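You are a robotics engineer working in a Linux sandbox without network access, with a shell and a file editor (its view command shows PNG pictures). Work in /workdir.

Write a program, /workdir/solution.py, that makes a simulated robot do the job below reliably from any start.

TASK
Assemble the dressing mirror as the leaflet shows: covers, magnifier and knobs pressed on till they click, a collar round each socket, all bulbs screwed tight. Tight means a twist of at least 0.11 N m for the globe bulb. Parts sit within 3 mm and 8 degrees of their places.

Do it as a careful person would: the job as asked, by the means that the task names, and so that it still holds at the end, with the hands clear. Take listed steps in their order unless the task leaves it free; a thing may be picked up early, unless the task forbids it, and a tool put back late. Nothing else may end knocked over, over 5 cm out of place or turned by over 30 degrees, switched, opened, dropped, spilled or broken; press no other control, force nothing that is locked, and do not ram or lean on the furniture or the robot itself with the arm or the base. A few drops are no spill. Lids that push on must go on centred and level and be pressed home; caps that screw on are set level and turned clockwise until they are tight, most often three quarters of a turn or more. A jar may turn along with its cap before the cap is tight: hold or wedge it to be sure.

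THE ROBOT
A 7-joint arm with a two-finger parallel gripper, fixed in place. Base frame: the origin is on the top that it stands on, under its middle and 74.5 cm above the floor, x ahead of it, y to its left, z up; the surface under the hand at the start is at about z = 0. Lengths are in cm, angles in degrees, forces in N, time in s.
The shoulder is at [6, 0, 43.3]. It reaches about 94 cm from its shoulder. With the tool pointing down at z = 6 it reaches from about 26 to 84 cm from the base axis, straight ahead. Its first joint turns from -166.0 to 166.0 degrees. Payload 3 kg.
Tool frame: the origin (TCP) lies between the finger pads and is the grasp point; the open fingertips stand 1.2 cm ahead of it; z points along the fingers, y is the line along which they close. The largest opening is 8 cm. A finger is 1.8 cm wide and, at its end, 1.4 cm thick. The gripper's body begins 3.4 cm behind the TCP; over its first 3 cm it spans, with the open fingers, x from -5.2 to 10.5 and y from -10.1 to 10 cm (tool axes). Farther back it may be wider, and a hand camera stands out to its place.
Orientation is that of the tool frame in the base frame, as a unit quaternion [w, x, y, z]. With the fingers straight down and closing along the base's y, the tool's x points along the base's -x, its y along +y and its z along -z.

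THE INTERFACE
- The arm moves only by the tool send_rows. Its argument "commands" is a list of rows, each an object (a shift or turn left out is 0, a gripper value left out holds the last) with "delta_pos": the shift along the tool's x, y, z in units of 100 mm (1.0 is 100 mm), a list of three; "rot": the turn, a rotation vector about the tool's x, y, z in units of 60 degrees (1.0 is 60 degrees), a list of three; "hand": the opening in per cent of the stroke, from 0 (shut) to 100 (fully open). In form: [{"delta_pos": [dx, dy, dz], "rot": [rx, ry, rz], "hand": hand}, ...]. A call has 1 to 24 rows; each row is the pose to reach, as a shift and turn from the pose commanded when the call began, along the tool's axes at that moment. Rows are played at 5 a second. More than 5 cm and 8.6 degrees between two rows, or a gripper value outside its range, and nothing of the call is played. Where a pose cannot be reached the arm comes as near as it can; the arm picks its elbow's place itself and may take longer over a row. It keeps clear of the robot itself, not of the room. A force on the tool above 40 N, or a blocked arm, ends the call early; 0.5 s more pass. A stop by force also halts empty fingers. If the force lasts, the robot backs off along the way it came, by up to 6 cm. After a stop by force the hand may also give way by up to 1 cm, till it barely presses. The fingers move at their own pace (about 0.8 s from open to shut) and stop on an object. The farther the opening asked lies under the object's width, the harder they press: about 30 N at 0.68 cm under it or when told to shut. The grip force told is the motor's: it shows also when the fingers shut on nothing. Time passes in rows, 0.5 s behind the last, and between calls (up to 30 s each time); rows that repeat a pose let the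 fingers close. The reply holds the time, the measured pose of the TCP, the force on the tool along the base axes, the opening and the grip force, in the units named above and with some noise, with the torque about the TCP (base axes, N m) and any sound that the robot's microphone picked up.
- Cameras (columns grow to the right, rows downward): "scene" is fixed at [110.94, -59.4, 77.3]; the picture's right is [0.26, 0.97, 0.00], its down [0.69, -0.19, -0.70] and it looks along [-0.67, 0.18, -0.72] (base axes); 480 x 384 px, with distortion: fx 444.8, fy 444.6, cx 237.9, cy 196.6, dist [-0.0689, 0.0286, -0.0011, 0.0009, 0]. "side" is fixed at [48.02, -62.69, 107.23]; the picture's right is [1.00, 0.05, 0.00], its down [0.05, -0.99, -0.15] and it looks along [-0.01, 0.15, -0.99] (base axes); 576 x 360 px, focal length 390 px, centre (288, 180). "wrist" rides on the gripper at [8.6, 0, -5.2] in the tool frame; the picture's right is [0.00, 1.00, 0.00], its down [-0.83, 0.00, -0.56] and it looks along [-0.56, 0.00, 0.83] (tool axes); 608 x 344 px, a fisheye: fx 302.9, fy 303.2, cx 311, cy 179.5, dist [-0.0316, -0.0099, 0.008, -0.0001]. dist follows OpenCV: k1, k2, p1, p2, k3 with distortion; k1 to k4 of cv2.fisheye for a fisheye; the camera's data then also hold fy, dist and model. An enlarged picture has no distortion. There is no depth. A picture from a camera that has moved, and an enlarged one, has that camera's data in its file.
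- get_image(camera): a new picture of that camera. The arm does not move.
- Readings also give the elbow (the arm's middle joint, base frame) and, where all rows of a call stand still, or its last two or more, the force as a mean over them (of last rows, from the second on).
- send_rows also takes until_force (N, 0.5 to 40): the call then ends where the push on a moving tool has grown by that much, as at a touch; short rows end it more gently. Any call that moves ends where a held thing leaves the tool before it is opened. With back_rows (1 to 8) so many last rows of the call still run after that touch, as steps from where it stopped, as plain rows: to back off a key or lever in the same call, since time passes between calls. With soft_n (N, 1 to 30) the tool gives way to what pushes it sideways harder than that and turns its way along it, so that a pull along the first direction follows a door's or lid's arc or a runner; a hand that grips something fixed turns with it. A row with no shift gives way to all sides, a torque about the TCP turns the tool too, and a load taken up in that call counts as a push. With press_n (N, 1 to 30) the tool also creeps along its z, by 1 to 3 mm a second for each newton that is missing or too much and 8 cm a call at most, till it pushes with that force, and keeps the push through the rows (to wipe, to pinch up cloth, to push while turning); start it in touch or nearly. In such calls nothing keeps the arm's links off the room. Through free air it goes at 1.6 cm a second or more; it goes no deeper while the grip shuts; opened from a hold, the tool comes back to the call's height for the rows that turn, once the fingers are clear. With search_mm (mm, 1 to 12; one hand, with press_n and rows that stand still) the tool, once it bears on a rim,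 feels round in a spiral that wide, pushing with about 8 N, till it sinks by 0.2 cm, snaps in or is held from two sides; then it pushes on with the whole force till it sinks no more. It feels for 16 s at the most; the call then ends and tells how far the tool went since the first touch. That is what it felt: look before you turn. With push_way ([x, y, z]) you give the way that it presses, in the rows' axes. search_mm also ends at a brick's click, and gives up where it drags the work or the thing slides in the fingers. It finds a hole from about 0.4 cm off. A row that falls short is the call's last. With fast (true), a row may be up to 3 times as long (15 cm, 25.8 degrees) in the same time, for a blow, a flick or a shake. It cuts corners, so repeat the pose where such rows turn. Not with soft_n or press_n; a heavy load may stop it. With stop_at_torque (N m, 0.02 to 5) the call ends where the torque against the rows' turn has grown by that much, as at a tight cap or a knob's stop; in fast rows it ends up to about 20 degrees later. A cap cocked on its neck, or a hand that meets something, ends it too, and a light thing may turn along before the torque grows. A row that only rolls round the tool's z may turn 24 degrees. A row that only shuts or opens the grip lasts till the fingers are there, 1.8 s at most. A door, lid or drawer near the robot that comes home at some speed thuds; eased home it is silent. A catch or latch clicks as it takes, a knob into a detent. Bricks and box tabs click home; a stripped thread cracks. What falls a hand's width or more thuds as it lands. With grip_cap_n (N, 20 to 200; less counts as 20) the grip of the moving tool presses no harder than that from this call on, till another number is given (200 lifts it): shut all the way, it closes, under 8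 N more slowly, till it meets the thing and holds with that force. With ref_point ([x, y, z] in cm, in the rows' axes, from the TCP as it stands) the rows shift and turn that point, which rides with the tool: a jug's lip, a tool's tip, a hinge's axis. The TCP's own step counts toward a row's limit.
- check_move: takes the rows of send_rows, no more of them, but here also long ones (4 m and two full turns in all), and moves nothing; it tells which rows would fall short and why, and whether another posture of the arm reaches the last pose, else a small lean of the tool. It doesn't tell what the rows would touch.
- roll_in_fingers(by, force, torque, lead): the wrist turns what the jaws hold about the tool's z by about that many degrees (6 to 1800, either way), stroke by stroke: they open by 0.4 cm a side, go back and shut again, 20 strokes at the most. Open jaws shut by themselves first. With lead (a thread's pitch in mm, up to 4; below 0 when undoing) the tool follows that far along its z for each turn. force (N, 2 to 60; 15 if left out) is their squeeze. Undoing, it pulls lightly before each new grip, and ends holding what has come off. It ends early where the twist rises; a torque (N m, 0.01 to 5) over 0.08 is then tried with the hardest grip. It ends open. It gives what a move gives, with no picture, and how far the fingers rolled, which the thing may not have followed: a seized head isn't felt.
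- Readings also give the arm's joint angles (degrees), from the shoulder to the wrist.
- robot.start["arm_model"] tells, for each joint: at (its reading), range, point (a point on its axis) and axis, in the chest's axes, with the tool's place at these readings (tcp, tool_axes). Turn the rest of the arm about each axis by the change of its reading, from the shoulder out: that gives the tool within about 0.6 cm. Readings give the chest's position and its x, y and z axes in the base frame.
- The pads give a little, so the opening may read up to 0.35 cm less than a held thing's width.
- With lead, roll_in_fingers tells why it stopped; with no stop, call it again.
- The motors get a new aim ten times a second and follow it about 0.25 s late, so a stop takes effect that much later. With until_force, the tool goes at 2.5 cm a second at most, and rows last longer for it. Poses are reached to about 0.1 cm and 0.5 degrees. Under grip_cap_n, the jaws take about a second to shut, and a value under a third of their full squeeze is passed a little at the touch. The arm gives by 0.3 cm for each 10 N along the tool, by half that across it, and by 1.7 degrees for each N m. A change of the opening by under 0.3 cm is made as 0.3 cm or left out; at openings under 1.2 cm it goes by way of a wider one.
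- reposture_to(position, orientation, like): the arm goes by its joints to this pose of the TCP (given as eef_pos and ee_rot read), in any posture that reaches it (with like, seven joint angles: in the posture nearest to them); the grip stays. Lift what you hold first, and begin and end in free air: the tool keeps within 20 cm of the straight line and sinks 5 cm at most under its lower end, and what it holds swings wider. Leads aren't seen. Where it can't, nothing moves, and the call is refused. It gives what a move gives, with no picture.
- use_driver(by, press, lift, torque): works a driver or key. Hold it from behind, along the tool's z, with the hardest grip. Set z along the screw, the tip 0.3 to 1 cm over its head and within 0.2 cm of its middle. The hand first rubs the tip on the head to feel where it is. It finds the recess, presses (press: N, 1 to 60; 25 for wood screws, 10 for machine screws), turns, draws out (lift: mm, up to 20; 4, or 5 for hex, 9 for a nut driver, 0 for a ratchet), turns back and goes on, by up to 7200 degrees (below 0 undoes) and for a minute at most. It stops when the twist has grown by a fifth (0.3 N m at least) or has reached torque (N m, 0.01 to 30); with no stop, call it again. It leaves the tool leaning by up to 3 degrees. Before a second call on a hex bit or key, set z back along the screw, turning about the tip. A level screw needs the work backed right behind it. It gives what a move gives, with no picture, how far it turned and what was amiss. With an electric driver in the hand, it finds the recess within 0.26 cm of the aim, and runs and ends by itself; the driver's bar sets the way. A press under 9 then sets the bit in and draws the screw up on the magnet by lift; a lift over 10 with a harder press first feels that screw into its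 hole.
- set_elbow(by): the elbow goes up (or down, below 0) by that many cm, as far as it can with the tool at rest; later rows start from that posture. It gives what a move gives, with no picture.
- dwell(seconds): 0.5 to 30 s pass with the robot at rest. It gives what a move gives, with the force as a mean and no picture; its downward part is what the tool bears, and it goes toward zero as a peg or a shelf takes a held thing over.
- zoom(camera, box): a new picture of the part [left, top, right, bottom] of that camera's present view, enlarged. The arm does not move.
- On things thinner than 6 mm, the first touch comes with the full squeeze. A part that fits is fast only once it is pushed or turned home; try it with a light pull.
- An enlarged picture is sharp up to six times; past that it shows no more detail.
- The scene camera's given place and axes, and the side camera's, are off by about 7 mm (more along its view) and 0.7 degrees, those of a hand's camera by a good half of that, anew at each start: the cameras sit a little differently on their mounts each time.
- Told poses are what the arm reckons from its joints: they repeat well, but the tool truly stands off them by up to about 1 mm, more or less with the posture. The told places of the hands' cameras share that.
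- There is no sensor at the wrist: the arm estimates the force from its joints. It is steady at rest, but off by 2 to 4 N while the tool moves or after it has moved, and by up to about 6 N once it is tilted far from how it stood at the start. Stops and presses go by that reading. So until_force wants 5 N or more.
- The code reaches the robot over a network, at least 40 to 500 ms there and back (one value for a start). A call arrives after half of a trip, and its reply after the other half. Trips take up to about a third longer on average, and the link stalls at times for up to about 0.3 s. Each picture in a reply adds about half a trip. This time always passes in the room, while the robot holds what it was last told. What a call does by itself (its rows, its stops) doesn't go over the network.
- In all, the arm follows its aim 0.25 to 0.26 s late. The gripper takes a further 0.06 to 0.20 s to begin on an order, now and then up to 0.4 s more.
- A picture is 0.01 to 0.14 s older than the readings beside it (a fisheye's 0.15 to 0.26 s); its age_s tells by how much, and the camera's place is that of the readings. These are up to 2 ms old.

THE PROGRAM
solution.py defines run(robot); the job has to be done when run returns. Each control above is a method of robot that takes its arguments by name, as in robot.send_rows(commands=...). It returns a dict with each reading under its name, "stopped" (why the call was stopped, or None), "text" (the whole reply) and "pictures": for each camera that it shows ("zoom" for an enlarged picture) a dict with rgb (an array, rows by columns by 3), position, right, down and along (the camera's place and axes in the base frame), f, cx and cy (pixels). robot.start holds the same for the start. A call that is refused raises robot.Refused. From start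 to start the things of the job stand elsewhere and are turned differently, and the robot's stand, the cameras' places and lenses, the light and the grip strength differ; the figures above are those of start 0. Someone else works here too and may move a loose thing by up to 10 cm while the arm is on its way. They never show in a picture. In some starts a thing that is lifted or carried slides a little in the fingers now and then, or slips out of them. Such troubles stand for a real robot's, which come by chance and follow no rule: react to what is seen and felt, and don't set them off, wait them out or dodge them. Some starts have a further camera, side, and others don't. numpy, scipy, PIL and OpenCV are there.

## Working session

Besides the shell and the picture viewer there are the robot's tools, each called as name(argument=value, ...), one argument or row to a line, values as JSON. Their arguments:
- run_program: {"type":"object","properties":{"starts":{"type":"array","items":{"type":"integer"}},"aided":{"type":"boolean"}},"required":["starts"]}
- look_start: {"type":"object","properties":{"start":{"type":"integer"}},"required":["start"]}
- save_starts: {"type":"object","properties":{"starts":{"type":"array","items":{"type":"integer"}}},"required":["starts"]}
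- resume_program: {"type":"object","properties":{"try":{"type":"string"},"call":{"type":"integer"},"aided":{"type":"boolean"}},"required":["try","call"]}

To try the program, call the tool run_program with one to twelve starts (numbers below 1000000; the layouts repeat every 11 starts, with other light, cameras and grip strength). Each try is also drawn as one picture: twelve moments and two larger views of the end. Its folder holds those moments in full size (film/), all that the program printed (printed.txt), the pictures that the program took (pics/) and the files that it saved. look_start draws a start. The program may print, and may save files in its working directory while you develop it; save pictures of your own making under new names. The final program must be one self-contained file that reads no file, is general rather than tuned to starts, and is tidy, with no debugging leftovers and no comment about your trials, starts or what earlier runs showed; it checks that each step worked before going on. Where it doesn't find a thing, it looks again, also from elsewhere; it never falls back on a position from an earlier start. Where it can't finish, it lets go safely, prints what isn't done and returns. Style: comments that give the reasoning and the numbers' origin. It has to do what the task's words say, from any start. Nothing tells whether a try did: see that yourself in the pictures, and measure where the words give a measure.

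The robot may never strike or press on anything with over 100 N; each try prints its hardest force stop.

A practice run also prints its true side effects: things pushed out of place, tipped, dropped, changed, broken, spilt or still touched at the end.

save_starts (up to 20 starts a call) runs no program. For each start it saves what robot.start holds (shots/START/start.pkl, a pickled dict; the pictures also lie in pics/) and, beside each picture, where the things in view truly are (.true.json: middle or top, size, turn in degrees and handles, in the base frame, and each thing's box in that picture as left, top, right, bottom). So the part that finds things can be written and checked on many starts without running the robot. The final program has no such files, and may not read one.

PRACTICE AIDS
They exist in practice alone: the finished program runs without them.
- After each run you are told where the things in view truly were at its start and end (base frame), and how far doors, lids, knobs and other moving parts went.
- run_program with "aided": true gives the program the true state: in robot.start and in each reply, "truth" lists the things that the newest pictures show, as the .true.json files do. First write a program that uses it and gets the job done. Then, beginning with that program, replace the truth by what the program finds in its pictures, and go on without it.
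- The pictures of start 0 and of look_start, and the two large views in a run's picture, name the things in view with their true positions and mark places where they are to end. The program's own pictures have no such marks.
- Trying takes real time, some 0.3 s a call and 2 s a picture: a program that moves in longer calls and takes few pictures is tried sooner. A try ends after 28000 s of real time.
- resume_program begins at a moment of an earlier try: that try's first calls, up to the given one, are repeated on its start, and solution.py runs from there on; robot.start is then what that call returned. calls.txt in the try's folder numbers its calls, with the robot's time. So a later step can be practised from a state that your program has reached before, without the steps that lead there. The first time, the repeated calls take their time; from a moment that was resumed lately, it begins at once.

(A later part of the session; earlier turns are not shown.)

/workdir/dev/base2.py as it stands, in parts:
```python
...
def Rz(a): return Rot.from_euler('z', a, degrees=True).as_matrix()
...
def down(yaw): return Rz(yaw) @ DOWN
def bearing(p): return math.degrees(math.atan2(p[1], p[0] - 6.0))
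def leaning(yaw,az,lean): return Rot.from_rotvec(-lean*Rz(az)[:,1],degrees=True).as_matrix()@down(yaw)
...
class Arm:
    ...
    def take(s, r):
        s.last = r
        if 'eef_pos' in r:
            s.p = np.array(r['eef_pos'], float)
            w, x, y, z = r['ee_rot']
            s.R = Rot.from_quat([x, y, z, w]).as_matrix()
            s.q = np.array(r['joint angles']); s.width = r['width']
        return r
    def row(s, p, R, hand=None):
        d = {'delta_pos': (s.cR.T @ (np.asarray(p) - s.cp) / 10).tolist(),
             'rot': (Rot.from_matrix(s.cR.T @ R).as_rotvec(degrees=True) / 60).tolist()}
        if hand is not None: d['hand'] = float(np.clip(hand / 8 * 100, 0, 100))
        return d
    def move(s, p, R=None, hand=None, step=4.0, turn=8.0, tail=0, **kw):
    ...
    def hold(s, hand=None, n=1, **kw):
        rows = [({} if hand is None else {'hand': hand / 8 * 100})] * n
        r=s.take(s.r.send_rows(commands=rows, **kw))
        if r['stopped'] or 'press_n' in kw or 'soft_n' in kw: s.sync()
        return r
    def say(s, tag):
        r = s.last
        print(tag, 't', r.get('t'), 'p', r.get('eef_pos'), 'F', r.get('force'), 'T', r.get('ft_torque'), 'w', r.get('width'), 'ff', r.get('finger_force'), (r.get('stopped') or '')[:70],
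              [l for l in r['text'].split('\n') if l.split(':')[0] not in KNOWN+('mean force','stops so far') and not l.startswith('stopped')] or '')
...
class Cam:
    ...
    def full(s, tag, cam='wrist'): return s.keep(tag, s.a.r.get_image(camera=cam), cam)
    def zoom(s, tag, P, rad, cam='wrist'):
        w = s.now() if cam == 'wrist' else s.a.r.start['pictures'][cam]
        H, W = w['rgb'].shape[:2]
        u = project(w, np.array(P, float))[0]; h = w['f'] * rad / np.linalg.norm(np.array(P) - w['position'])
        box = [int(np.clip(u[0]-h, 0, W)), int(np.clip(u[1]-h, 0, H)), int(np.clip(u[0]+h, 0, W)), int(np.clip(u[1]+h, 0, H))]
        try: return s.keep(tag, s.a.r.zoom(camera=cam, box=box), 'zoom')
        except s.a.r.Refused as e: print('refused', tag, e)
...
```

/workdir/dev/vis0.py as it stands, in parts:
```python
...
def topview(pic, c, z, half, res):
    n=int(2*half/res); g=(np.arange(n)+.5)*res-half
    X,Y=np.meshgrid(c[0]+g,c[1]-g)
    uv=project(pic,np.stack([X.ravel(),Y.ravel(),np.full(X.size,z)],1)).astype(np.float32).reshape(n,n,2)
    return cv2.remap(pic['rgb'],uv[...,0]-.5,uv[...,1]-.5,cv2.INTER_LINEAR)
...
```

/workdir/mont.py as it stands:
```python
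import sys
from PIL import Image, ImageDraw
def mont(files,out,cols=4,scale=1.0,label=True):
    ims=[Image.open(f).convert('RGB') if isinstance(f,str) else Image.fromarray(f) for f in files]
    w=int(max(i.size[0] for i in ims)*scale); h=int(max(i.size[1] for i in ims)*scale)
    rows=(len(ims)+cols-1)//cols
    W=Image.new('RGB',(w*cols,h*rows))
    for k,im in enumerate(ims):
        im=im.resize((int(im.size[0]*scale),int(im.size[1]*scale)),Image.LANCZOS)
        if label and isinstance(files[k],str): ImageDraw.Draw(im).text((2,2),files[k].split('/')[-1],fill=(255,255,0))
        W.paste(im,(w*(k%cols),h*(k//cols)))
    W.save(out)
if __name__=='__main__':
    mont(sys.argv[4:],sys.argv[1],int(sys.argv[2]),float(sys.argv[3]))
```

View /tmp/m.png

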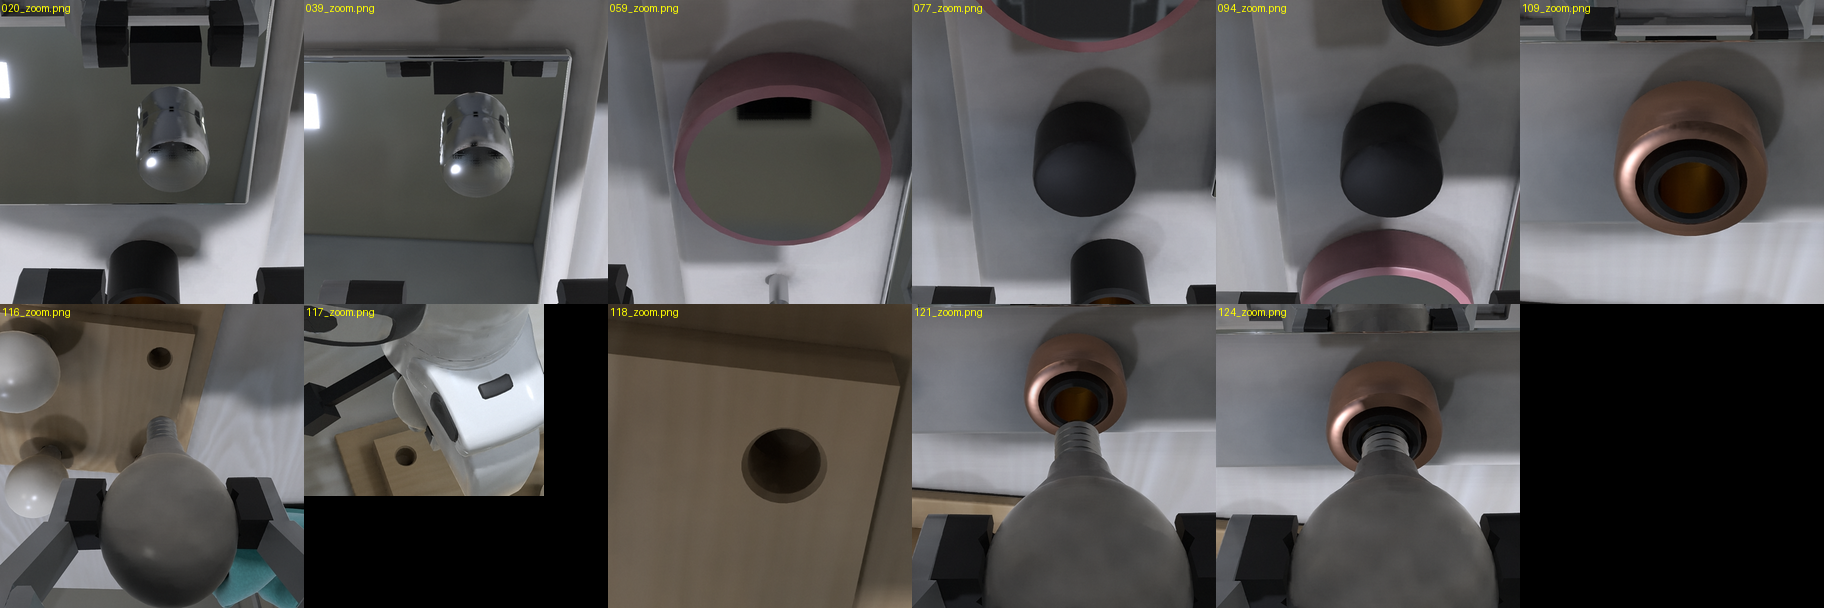

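```bash
cd /workdir; cat dev/base2.py > solution.py; cat >> solution.py <<'EOF'
def run(robot):
    r=robot.dwell(seconds=0.5); robot.start.update(r); robot.start['pictures']=robot.get_image(camera='wrist')['pictures']
    a=Arm(robot); c=Cam(a)
    a.say('start'); print(a.q)
    a.hold(hand=5.5,n=8); a.say('open'); c.zoom('open',a.p+[0,0,-2],5)
    a.hold(hand=0,grip_cap_n=25); a.say('grip')
    for k in range(4):
        a.take(robot.roll_in_fingers(by=360,force=15,torque=0.14,lead=2.8)); a.say('roll'); print(a.q); c.zoom('roll',a.p+[0,0,-2],5)
EOF
```

```text
(no output)
```

resume_program(
  try="006_start9",
  call=100,
)

```text
start 9: the program ran to its end; ended at 267 s after 13 calls; force stops 0; side effects: none; picture: runs/007_start9/film.png
truly, at the start (base frame, cm): dressing mirror frame middle [43.8, -31.1, 2.3], turned 4.0 degrees; socket collar middle [8.5, -31.3, 1.6], turned 0.0 degrees; socket collar middle [16.0, -31.3, 1.6], turned 0.0 degrees; socket collar middle [23.5, -31.3, 1.6], turned 0.0 degrees; socket collar middle [8.5, -24.7, 1.6], turned 0.0 degrees; socket collar middle [16.0, -24.7, 1.6], turned 0.0 degrees; socket collar middle [23.5, -24.7, 1.6], turned 0.0 degrees; globe bulb middle [68.2, -45.8, 4.5], turned -3.0 degrees; globe bulb middle [78.2, -46.4, 4.5], turned -3.0 degrees; globe bulb middle [68.7, -37.8, 4.5], turned -3.0 degrees; globe bulb middle [78.6, -38.4, 4.5], turned -3.0 degrees; globe bulb middle [69.1, -29.8, 4.5], turned -3.0 degrees; globe bulb middle [79.1, -30.5, 4.5], turned -3.0 degrees; dimmer knob middle [7.0, -37.7, 1.6], turned 0.0 degrees; dimmer knob middle [12.5, -37.7, 1.6], turned 0.0 degrees; screw cover middle [9.0, -43.0, 1.4], turned 0.0 degrees
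truly, at the end (base frame, cm): dressing mirror frame middle [43.8, -31.0, 2.3], turned 4.0 degrees; socket collar middle [8.5, -31.3, 1.6], turned 0.0 degrees; socket collar middle [16.0, -31.3, 1.6], turned 0.0 degrees; socket collar middle [54.3, -30.3, 3.6], turned 0.0 degrees; socket collar middle [8.5, -24.7, 1.6], turned 0.0 degrees; socket collar middle [16.0, -24.7, 1.6], turned 0.0 degrees; socket collar middle [23.5, -24.7, 1.6], turned 0.0 degrees; globe bulb middle [68.2, -45.8, 4.5], turned -3.0 degrees; globe bulb middle [78.2, -46.4, 4.5], turned -3.0 degrees; globe bulb middle [68.7, -37.8, 4.5], turned -3.0 degrees; globe bulb middle [78.6, -38.4, 4.5], turned -3.0 degrees; globe bulb middle [54.3, -30.3, 6.5], turned 2.0 degrees; globe bulb middle [79.1, -30.5, 4.5], turned -3.0 degrees; dimmer knob middle [38.6, -40.0, 3.6], turned 0.0 degrees; dimmer knob middle [50.2, -39.2, 3.6], turned 0.0 degrees; screw cover middle [38.3, -22.8, 3.8], turned -7.0 degrees
start t 157.9 p [54.23, -30.3, 8.76] F [2.6, 0.4, -2.4] T [-0.1, 0.07, 0.12] w 4.32 ff 23.3  
[-29.5  39.9  -2.2 118.8   3.8  21.4 -38.4]
open t 160.4 p [54.25, -30.29, 8.86] F [0.7, 1.4, -0.7] T [-0.28, 0.03, -0.04] w 5.51 ff 0.1  
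grip t 161.7 p [54.26, -30.29, 8.86] F [0.7, 1.2, -0.7] T [-0.27, 0.03, -0.05] w 4.32 ff 24.8  
roll t 192.0 p [54.32, -30.29, 8.6] F [-1.4, 0.3, 0.0] T [-0.07, -0.09, 0.04] w 6.53 ff 0.0  ['fingers rolled: 360.0', 'strokes: 4']
[-30.4  40.2  -1.5 118.5   2.8  21.6 -37.6]
roll t 223.7 p [54.3, -30.28, 8.29] F [-0.5, 3.4, -0.5] T [-0.28, 0.0, 0.02] w 6.53 ff 0.1  ['fingers rolled: 360.0', 'strokes: 4']
[-30.2  40.7  -1.6 118.2   2.   21.7 -36.5]
roll t 253.7 p [54.3, -30.28, 8.1] F [0.8, 1.6, 0.4] T [-0.1, 0.04, -0.03] w 6.55 ff 0.0 the twist at the wrist rose to the torque asked for ['fingers rolled: 303.0', 'strokes: 4']
[ -8.7  44.2 -20.6 116.2  33.3  26.1  51.8]
roll t 267.2 p [54.31, -30.26, 8.06] F [-0.2, 0.8, 1.2] T [-0.05, -0.08, 0.05] w 6.64 ff 0.0 the twist at the wrist rose to the torque asked for ['fingers rolled: 0.0', 'strokes: 2']
[ -8.6  44.3 -20.7 116.1  33.5  26.2  52.5]
```

```bash
cd /workdir; d=$(ls -d runs/* | tail -1); cut -c1-400 $d/printed.txt | head -56; python3 mont.py /tmp/m.png 5 0.5 $(ls $d/pics/*zoom.png | tail -5)
```

```text
start t 157.9 p [54.23, -30.3, 8.76] F [2.6, 0.4, -2.4] T [-0.1, 0.07, 0.12] w 4.32 ff 23.3  
[-29.5  39.9  -2.2 118.8   3.8  21.4 -38.4]
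open t 160.4 p [54.25, -30.29, 8.86] F [0.7, 1.4, -0.7] T [-0.28, 0.03, -0.04] w 5.51 ff 0.1  
grip t 161.7 p [54.26, -30.29, 8.86] F [0.7, 1.2, -0.7] T [-0.27, 0.03, -0.05] w 4.32 ff 24.8  
roll t 192.0 p [54.32, -30.29, 8.6] F [-1.4, 0.3, 0.0] T [-0.07, -0.09, 0.04] w 6.53 ff 0.0  ['fingers rolled: 360.0', 'strokes: 4']
[-30.4  40.2  -1.5 118.5   2.8  21.6 -37.6]
roll t 223.7 p [54.3, -30.28, 8.29] F [-0.5, 3.4, -0.5] T [-0.28, 0.0, 0.02] w 6.53 ff 0.1  ['fingers rolled: 360.0', 'strokes: 4']
[-30.2  40.7  -1.6 118.2   2.   21.7 -36.5]
roll t 253.7 p [54.3, -30.28, 8.1] F [0.8, 1.6, 0.4] T [-0.1, 0.04, -0.03] w 6.55 ff 0.0 the twist at the wrist rose to the torque asked for ['fingers rolled: 303.0', 'strokes: 4']
[ -8.7  44.2 -20.6 116.2  33.3  26.1  51.8]
roll t 267.2 p [54.31, -30.26, 8.06] F [-0.2, 0.8, 1.2] T [-0.05, -0.08, 0.05] w 6.64 ff 0.0 the twist at the wrist rose to the torque asked for ['fingers rolled: 0.0', 'strokes: 2']
[ -8.6  44.3 -20.7 116.1  33.5  26.2  52.5]
```

View /tmp/m.png

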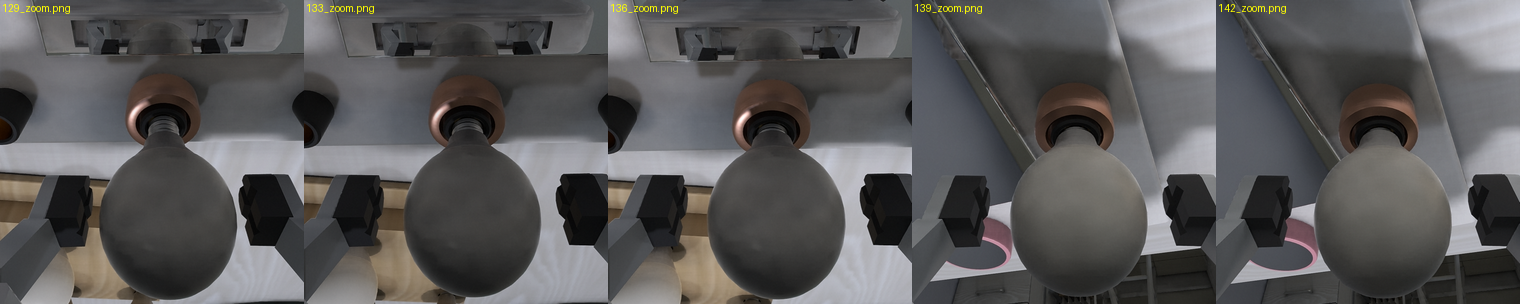

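```bash
cd /workdir; tail -14 runs/007_start9/calls.txt; cat dev/base2.py > solution.py; cat >> solution.py <<'EOF'
def run(robot):
    r=robot.dwell(seconds=0.5); robot.start.update(r)
    a=Arm(robot)
    t0=time.time()
    a.move(a.cp,down(4),turn=8); a.say('back'); print(a.q)
    a.hold(hand=0,grip_cap_n=60); a.hold(n=3); a.say('grip')
    for k in range(30):
        r=a.take(robot.send_rows(commands=[{'rot':[0,0,2/60]}]*3))
        print(2*k+2,r['ft_torque'][2],r['force'][2],a.p[2],a.q[6],r.get('heard'),r['stopped'])
        if r.get('heard'): break
    a.hold(hand=6); a.hold(n=3); a.say('open')
    print(time.time()-t0)
EOF
```

```text
100 156.6 s zoom
101 157.9 s dwell
102 158.0 s get_image
103 160.4 s send_rows
104 160.5 s zoom
105 161.7 s send_rows
106 192.0 s roll_in_fingers
107 192.1 s zoom
108 223.7 s roll_in_fingers
109 223.8 s zoom
110 253.7 s roll_in_fingers
111 253.7 s zoom
112 267.2 s roll_in_fingers
113 267.3 s zoom
```

resume_program(
  try="007_start9",
  call=110,
)

```text
start 9: the program ran to its end; ended at 299 s after 36 calls; force stops 0; side effects: none; picture: runs/008_start9/film.png
truly, at the start (base frame, cm): dressing mirror frame middle [43.8, -31.1, 2.3], turned 4.0 degrees; socket collar middle [8.5, -31.3, 1.6], turned 0.0 degrees; socket collar middle [16.0, -31.3, 1.6], turned 0.0 degrees; socket collar middle [23.5, -31.3, 1.6], turned 0.0 degrees; socket collar middle [8.5, -24.7, 1.6], turned 0.0 degrees; socket collar middle [16.0, -24.7, 1.6], turned 0.0 degrees; socket collar middle [23.5, -24.7, 1.6], turned 0.0 degrees; globe bulb middle [68.2, -45.8, 4.5], turned -3.0 degrees; globe bulb middle [78.2, -46.4, 4.5], turned -3.0 degrees; globe bulb middle [68.7, -37.8, 4.5], turned -3.0 degrees; globe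 bulb middle [78.6, -38.4, 4.5], turned -3.0 degrees; globe bulb middle [69.1, -29.8, 4.5], turned -3.0 degrees; globe bulb middle [79.1, -30.5, 4.5], turned -3.0 degrees; dimmer knob middle [7.0, -37.7, 1.6], turned 0.0 degrees; dimmer knob middle [12.5, -37.7, 1.6], turned 0.0 degrees; screw cover middle [9.0, -43.0, 1.4], turned 0.0 degrees
truly, at the end (base frame, cm): dressing mirror frame middle [43.8, -31.0, 2.3], turned 4.0 degrees; socket collar middle [8.5, -31.3, 1.6], turned 0.0 degrees; socket collar middle [16.0, -31.3, 1.6], turned 0.0 degrees; socket collar middle [54.3, -30.3, 3.6], turned 0.0 degrees; socket collar middle [8.5, -24.7, 1.6], turned 0.0 degrees; socket collar middle [16.0, -24.7, 1.6], turned 0.0 degrees; socket collar middle [23.5, -24.7, 1.6], turned 0.0 degrees; globe bulb middle [68.2, -45.8, 4.5], turned -3.0 degrees; globe bulb middle [78.2, -46.4, 4.5], turned -3.0 degrees; globe bulb middle [68.7, -37.8, 4.5], turned -3.0 degrees; globe bulb middle [78.6, -38.4, 4.5], turned -3.0 degrees; globe bulb middle [54.3, -30.3, 6.5], turned -4.0 degrees; globe bulb middle [79.1, -30.5, 4.5], turned -3.0 degrees; dimmer knob middle [38.6, -40.0, 3.6], turned 0.0 degrees; dimmer knob middle [50.2, -39.2, 3.6], turned 0.0 degrees; screw cover middle [38.3, -22.8, 3.8], turned -7.0 degrees
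back t 258.1 p [54.34, -30.31, 8.08] F [-0.3, 3.2, 0.5] T [-0.39, 0.02, -0.02] w 6.55 ff 0.1  
[-31.5  41.   -0.5 118.1   1.4  21.1 -37.3]
grip t 260.8 p [54.31, -30.28, 8.07] F [-1.6, 2.2, 0.2] T [-0.09, -0.2, 0.04] w 4.32 ff 43.5  
2 0.13 -1.1 8.07 -35.8 None None
4 0.15 -0.8 8.07 -34.1 None None
6 0.26 -0.9 8.07 -32.6 None None
8 0.2 0.1 8.07 -31.0 None None
10 0.44 0.1 8.07 -30.1 None None
12 1.0 -0.6 8.08 -28.9 None None
14 0.82 0.7 8.08 -27.3 None None
16 0.65 0.4 8.08 -25.5 None None
18 0.83 -0.6 8.09 -24.0 None None
20 0.82 0.3 8.09 -22.9 None None
22 0.93 -1.0 8.09 -21.5 None None
24 1.13 0.3 8.1 -19.8 None None
26 1.21 -0.6 8.1 -18.5 None None
28 1.08 -1.0 8.1 -16.5 None None
30 1.13 -1.1 8.11 -15.1 None None
32 1.06 -1.3 8.09 -13.2 None None
34 0.86 -0.2 8.11 -11.4 None None
36 0.77 -1.1 8.11 -9.8 None None
38 0.75 -2.2 8.11 -8.0 None None
40 0.69 -1.0 8.12 -6.5 None None
42 0.86 -0.6 8.12 -5.2 None None
44 0.98 -0.4 8.12 -3.8 None None
46 1.11 -1.0 8.12 -2.2 None None
48 1.24 -0.8 8.13 -1.0 None None
50 1.13 -0.3 8.13 0.7 None None
52 1.02 0.5 8.13 2.5 None None
54 0.99 -0.5 8.13 4.1 None None
56 0.89 -0.1 8.13 5.8 None None
58 0.85 1.2 8.13 7.5 None None
60 0.64 0.9 8.14 9.3 None None
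open t 298.8 p [54.32, -30.32, 8.13] F [-2.6, 2.2, 0.7] T [-0.28, -0.15, -0.04] w 6.0 ff 0.0  
76.36479878425598
```

```bash
cd /workdir; d=$(ls -d runs/* | tail -1); head -5 $d/printed.txt | cut -c1-200
```

```text
back t 258.1 p [54.34, -30.31, 8.08] F [-0.3, 3.2, 0.5] T [-0.39, 0.02, -0.02] w 6.55 ff 0.1  
[-31.5  41.   -0.5 118.1   1.4  21.1 -37.3]
grip t 260.8 p [54.31, -30.28, 8.07] F [-1.6, 2.2, 0.2] T [-0.09, -0.2, 0.04] w 4.32 ff 43.5  
2 0.13 -1.1 8.07 -35.8 None None
4 0.15 -0.8 8.07 -34.1 None None
```

```bash
cd /workdir; cat dev/base2.py > solution.py; cat >> solution.py <<'EOF'
def run(robot):
    a=Arm(robot); c=Cam(a); t0=time.time()
    B=[np.array(t['centre']) for t in robot.start['truth'] if t['name']=='globe bulb']
    B.sort(key=lambda b:np.hypot(b[0]-6,b[1])); b=B[-1].copy(); b[2]=5.85; az=bearing(b); print(b,np.hypot(b[0]-6,b[1]))
    u=Rz(az)[:,0]
    a.move([a.p[0],a.p[1],35]); p=b-u*15; p[2]=25
    a.move(p,down(az+60)); a.move(p,down(az+180),tail=1); print(a.q)
    for lean in (25,30,35,40,45):
        R=leaning(az+180,az,lean)
        for ez,ex in ((0,0),(.3,.3),(.6,.3),(.8,.5)):
            t=b-R[:,2]*ez-R[:,0]*ex
            r=robot.check_move(commands=[a.row(t+[0,0,10]-u*5,R),a.row(t+[0,0,3],R),a.row(t,R)])
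            print(lean,ez,ex,r['text'][:150].replace('\n',' | '))
    R=leaning(az+180,az,40); t=b-R[:,2]*.6-R[:,0]*.3
    a.move(t+[0,0,10]-u*5,R,tail=2); a.say('pre'); print(a.q)
    a.move(t+[0,0,6]+u*2.2,R,step=.5,until_force=8,tail=2); a.say('far'); print(a.q,a.p-(t+[0,0,6]+u*2.2))
    c.zoom('s',a.p-u*12,25,'scene'); c.zoom('s',a.p-u*12,25,'side'); c.full('w')
    print(time.time()-t0)
EOF
```

```text
(no output)
```

run_program(
  starts=[8,6],
  aided=true,
)

```text
start 8: the program ran to its end; ended at 15 s after 28 calls; force stops 0; side effects: none; picture: runs/009_start8/film.png
truly, at the start (base frame, cm): dressing mirror frame middle [38.6, -38.1, 2.3], turned -2.0 degrees; socket collar middle [3.5, -36.3, 1.6], turned 0.0 degrees; socket collar middle [11.0, -36.3, 1.6], turned 0.0 degrees; socket collar middle [18.5, -36.3, 1.6], turned 0.0 degrees; socket collar middle [3.5, -29.7, 1.6], turned 0.0 degrees; socket collar middle [11.0, -29.7, 1.6], turned 0.0 degrees; socket collar middle [18.5, -29.7, 1.6], turned 0.0 degrees; globe bulb middle [68.2, -48.7, 4.5], turned 3.0 degrees; globe bulb middle [78.1, -48.3, 4.5], turned 3.0 degrees; globe bulb middle [67.8, -40.7, 4.5], turned 3.0 degrees; globe bulb middle [77.8, -40.3, 4.5], turned 3.0 degrees; globe bulb middle [67.4, -32.8, 4.5], turned 3.0 degrees; globe bulb middle [77.4, -32.3, 4.5], turned 3.0 degrees; dimmer knob middle [2.0, -42.7, 1.6], turned 0.0 degrees; dimmer knob middle [7.5, -42.7, 1.6], turned 0.0 degrees; screw cover middle [4.0, -48.0, 1.4], turned 0.0 degrees
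truly, at the end (base frame, cm): dressing mirror frame middle [38.6, -38.1, 2.3], turned -2.0 degrees; socket collar middle [3.5, -36.3, 1.6], turned 0.0 degrees; socket collar middle [11.0, -36.3, 1.6], turned 0.0 degrees; socket collar middle [18.5, -36.3, 1.6], turned 0.0 degrees; socket collar middle [3.5, -29.7, 1.6], turned 0.0 degrees; socket collar middle [11.0, -29.7, 1.6], turned 0.0 degrees; socket collar middle [18.5, -29.7, 1.6], turned 0.0 degrees; globe bulb middle [68.2, -48.7, 4.5], turned 3.0 degrees; globe bulb middle [78.1, -48.3, 4.5], turned 3.0 degrees; globe bulb middle [67.8, -40.7, 4.5], turned 3.0 degrees; globe bulb middle [77.8, -40.3, 4.5], turned 3.0 degrees; globe bulb middle [67.4, -32.8, 4.5], turned 3.0 degrees; globe bulb middle [77.4, -32.3, 4.5], turned 3.0 degrees; dimmer knob middle [2.0, -42.7, 1.6], turned 0.0 degrees; dimmer knob middle [7.5, -42.7, 1.6], turned 0.0 degrees; screw cover middle [4.0, -48.0, 1.4], turned 0.0 degrees
[ 78.1  -48.3    5.85] 86.78306286367173
[ -54.    44.8   26.3   83.9  -21.8   56.6 -168.5]
25 0 0 would fall short: row 2, 3 (row 2: the arm is stretched; short by 1.0 cm and 0.0 degrees; no clear posture reaches the last pose from here)
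25 0.3 0.3 would fall short: row 2, 3 (row 2: the arm is stretched; short by 0.4 cm and 0.0 degrees; no clear posture reaches the last pose from here)
25 0.6 0.3 would fall short: row 3 (row 3: the arm is stretched; short by 3.0 cm and 0.0 degrees; no clear posture reaches the last pose from here)
25 0.8 0.5 would fall short: row 3 (row 3: the arm is stretched; short by 2.1 cm and 0.0 degrees; no clear posture reaches the last pose from here)
30 0 0 would fall short: row 3 (row 3: the arm is stretched; short by 2.8 cm and 0.0 degrees; no clear posture reaches the last pose from here)
30 0.3 0.3 would fall short: row 3 (row 3: the arm is stretched; short by 1.1 cm and 0.0 degrees; no clear posture reaches the last pose from here)
30 0.6 0.3 would fall short: row 3 (row 3: the arm is stretched; short by 0.5 cm and 0.0 degrees; no clear posture reaches the last pose from here)
30 0.8 0.5 every row is in reach
35 0 0 would fall short: row 3 (row 3: the arm is stretched; short by 0.9 cm and 0.0 degrees; no clear posture reaches the last pose from here)
35 0.3 0.3 every row is in reach
35 0.6 0.3 every row is in reach
35 0.8 0.5 every row is in reach
40 0 0 every row is in reach
40 0.3 0.3 every row is in reach
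40 0.6 0.3 every row is in reach
40 0.8 0.5 every row is in reach
45 0 0 every row is in reach
45 0.3 0.3 every row is in reach
45 0.6 0.3 every row is in reach
45 0.8 0.5 every row is in reach
pre t 9.9 p [73.49, -45.11, 16.15] F [-0.2, -1.1, 0.7] T [0.19, -0.01, 0.13] w 8.0 ff 0.0  
[ -41.5   60.7    4.8   79.9  -38.7   -0.4 -147.9]
far t 14.3 p [79.48, -49.13, 12.11] F [-0.8, 0.3, -1.6] T [0.11, -0.16, 0.23] w 8.0 ff 0.1  
[ -42.    87.8   18.4   36.8  -31.9   17.9 -166.7] [ 0.06  0.05 -0.01]
14.385372400283813

start 6: the program ran to its end; ended at 15 s after 28 calls; force stops 0; side effects: none; picture: runs/009_start6/film.png
truly, at the start (base frame, cm): dressing mirror frame middle [44.6, -33.3, 2.3], turned 6.0 degrees; socket collar middle [8.5, -31.3, 1.6], turned 0.0 degrees; socket collar middle [16.0, -31.3, 1.6], turned 0.0 degrees; socket collar middle [23.5, -31.3, 1.6], turned 0.0 degrees; socket collar middle [8.5, -24.7, 1.6], turned 0.0 degrees; socket collar middle [16.0, -24.7, 1.6], turned 0.0 degrees; socket collar middle [23.5, -24.7, 1.6], turned 0.0 degrees; globe bulb middle [71.8, -43.7, 4.5], turned 12.0 degrees; globe bulb middle [81.6, -41.7, 4.5], turned 12.0 degrees; globe bulb middle [70.2, -35.8, 4.5], turned 12.0 degrees; globe bulb middle [80.0, -33.9, 4.5], turned 12.0 degrees; globe bulb middle [68.6, -28.0, 4.5], turned 12.0 degrees; globe bulb middle [78.4, -26.0, 4.5], turned 12.0 degrees; dimmer knob middle [7.0, -37.7, 1.6], turned 0.0 degrees; dimmer knob middle [12.5, -37.7, 1.6], turned 0.0 degrees; screw cover middle [9.0, -43.0, 1.4], turned 0.0 degrees
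truly, at the end (base frame, cm): dressing mirror frame middle [44.6, -33.3, 2.3], turned 6.0 degrees; socket collar middle [8.5, -31.3, 1.6], turned 0.0 degrees; socket collar middle [16.0, -31.3, 1.6], turned 0.0 degrees; socket collar middle [23.5, -31.3, 1.6], turned 0.0 degrees; socket collar middle [8.5, -24.7, 1.6], turned 0.0 degrees; socket collar middle [16.0, -24.7, 1.6], turned 0.0 degrees; socket collar middle [23.5, -24.7, 1.6], turned 0.0 degrees; globe bulb middle [71.8, -43.7, 4.5], turned 12.0 degrees; globe bulb middle [81.6, -41.7, 4.5], turned 12.0 degrees; globe bulb middle [70.2, -35.8, 4.5], turned 12.0 degrees; globe bulb middle [80.0, -33.9, 4.5], turned 12.0 degrees; globe bulb middle [68.6, -28.0, 4.5], turned 12.0 degrees; globe bulb middle [78.4, -26.0, 4.5], turned 12.0 degrees; dimmer knob middle [7.0, -37.7, 1.6], turned 0.0 degrees; dimmer knob middle [12.5, -37.7, 1.6], turned 0.0 degrees; screw cover middle [9.0, -43.0, 1.4], turned 0.0 degrees
[ 81.6  -41.7    5.85] 86.33799858694896
[ -49.2   43.7   26.    85.6  -21.5   55.6 -168.4]
25 0 0 would fall short: row 2, 3 (row 2: the arm is stretched; short by 0.4 cm and 0.0 degrees; no clear posture reaches the last pose from here)
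25 0.3 0.3 would fall short: row 3 (row 3: the arm is stretched; short by 2.1 cm and 0.0 degrees; no clear posture reaches the last pose from here)
25 0.6 0.3 would fall short: row 3 (row 3: the arm is stretched; short by 1.5 cm and 0.0 degrees; no clear posture reaches the last pose from here)
25 0.8 0.5 would fall short: row 3 (row 3: the arm is stretched; short by 0.8 cm and 0.0 degrees; no clear posture reaches the last pose from here)
30 0 0 would fall short: row 3 (row 3: the arm is stretched; short by 1.1 cm and 0.0 degrees; no clear posture reaches the last pose from here)
30 0.3 0.3 every row is in reach
30 0.6 0.3 every row is in reach
30 0.8 0.5 every row is in reach
35 0 0 every row is in reach
35 0.3 0.3 every row is in reach
35 0.6 0.3 every row is in reach
35 0.8 0.5 every row is in reach
40 0 0 every row is in reach
40 0.3 0.3 every row is in reach
40 0.6 0.3 every row is in reach
40 0.8 0.5 every row is in reach
45 0 0 every row is in reach
45 0.3 0.3 every row is in reach
45 0.6 0.3 every row is in reach
45 0.8 0.5 every row is in reach
pre t 10.7 p [76.67, -38.94, 16.09] F [-1.5, 0.7, -0.8] T [0.09, 0.05, -0.3] w 8.01 ff 0.0  
[ -35.6   59.9    3.3   81.6  -38.6   -1.8 -147.4]
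far t 15.1 p [83.01, -42.35, 12.11] F [-0.7, 2.9, -0.9] T [-0.23, -0.1, -0.4] w 8.01 ff 0.0  
[ -37.7   84.5   16.6   42.9  -33.1   14.9 -164.1] [ 0.02  0.12 -0.01]
14.136476993560791
```

```bash
cd /workdir; d=$(ls -d runs/*start8 | tail -1); head -22 $d/printed.txt | cut -c1-200;  python3 mont.py /tmp/m.png 3 0.9 $(ls $d/pics/*.png | tail -3) $(ls $(ls -d runs/*start6 | tail -1)/pics/*.png | tail -3)
```

```text
[ 78.1  -48.3    5.85] 86.78306286367173
[ -54.    44.8   26.3   83.9  -21.8   56.6 -168.5]
25 0 0 would fall short: row 2, 3 (row 2: the arm is stretched; short by 1.0 cm and 0.0 degrees; no clear posture reaches the last pose from here)
25 0.3 0.3 would fall short: row 2, 3 (row 2: the arm is stretched; short by 0.4 cm and 0.0 degrees; no clear posture reaches the last pose from here)
25 0.6 0.3 would fall short: row 3 (row 3: the arm is stretched; short by 3.0 cm and 0.0 degrees; no clear posture reaches the last pose from here)
25 0.8 0.5 would fall short: row 3 (row 3: the arm is stretched; short by 2.1 cm and 0.0 degrees; no clear posture reaches the last pose from here)
30 0 0 would fall short: row 3 (row 3: the arm is stretched; short by 2.8 cm and 0.0 degrees; no clear posture reaches the last pose from here)
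30 0.3 0.3 would fall short: row 3 (row 3: the arm is stretched; short by 1.1 cm and 0.0 degrees; no clear posture reaches the last pose from here)
30 0.6 0.3 would fall short: row 3 (row 3: the arm is stretched; short by 0.5 cm and 0.0 degrees; no clear posture reaches the last pose from here)
30 0.8 0.5 every row is in reach
35 0 0 would fall short: row 3 (row 3: the arm is stretched; short by 0.9 cm and 0.0 degrees; no clear posture reaches the last pose from here)
35 0.3 0.3 every row is in reach
35 0.6 0.3 every row is in reach
35 0.8 0.5 every row is in reach
40 0 0 every row is in reach
40 0.3 0.3 every row is in reach
40 0.6 0.3 every row is in reach
40 0.8 0.5 every row is in reach
45 0 0 every row is in reach
45 0.3 0.3 every row is in reach
45 0.6 0.3 every row is in reach
45 0.8 0.5 every row is in reach
```

View /tmp/m.png

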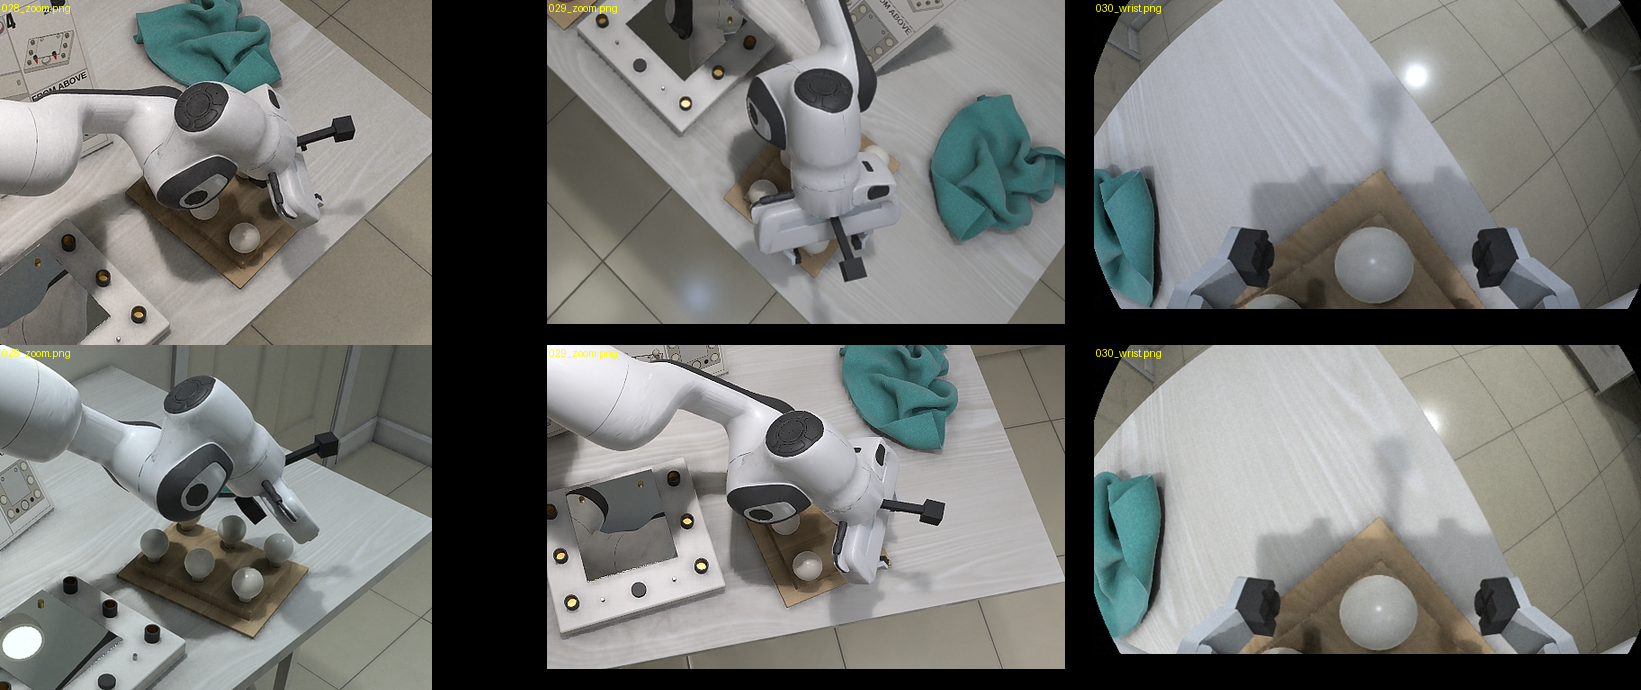

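```bash
cd /workdir/dev; cat > m5.py <<'EOF'
from vis0 import *
from mont import mont
ims=[]
for s,cam,z in ((4,'side',0),(4,'side',10),(3,'side',0),(3,'side',10),(2,'side',0),(2,'side',10),(9,'side',0),(9,'side',10)):
    d=pickle.load(open(f'/workdir/shots/{s}/start.pkl','rb'))
    im=topview(d['pictures'][cam],[20,0],z,45,0.2)
    for k in range(25,450,50): im[k,::4]=(255,0,0); im[::4,k]=(255,0,0)
    cv2.circle(im,(125,225),4,(0,255,0),-1); cv2.putText(im,f'{s} z={z}',(5,20),0,.7,(0,255,0),2)
    ims.append(im)
mont(ims,'/tmp/m.png',4)
EOF
python3 m5.py
```

```text
(no output)
```

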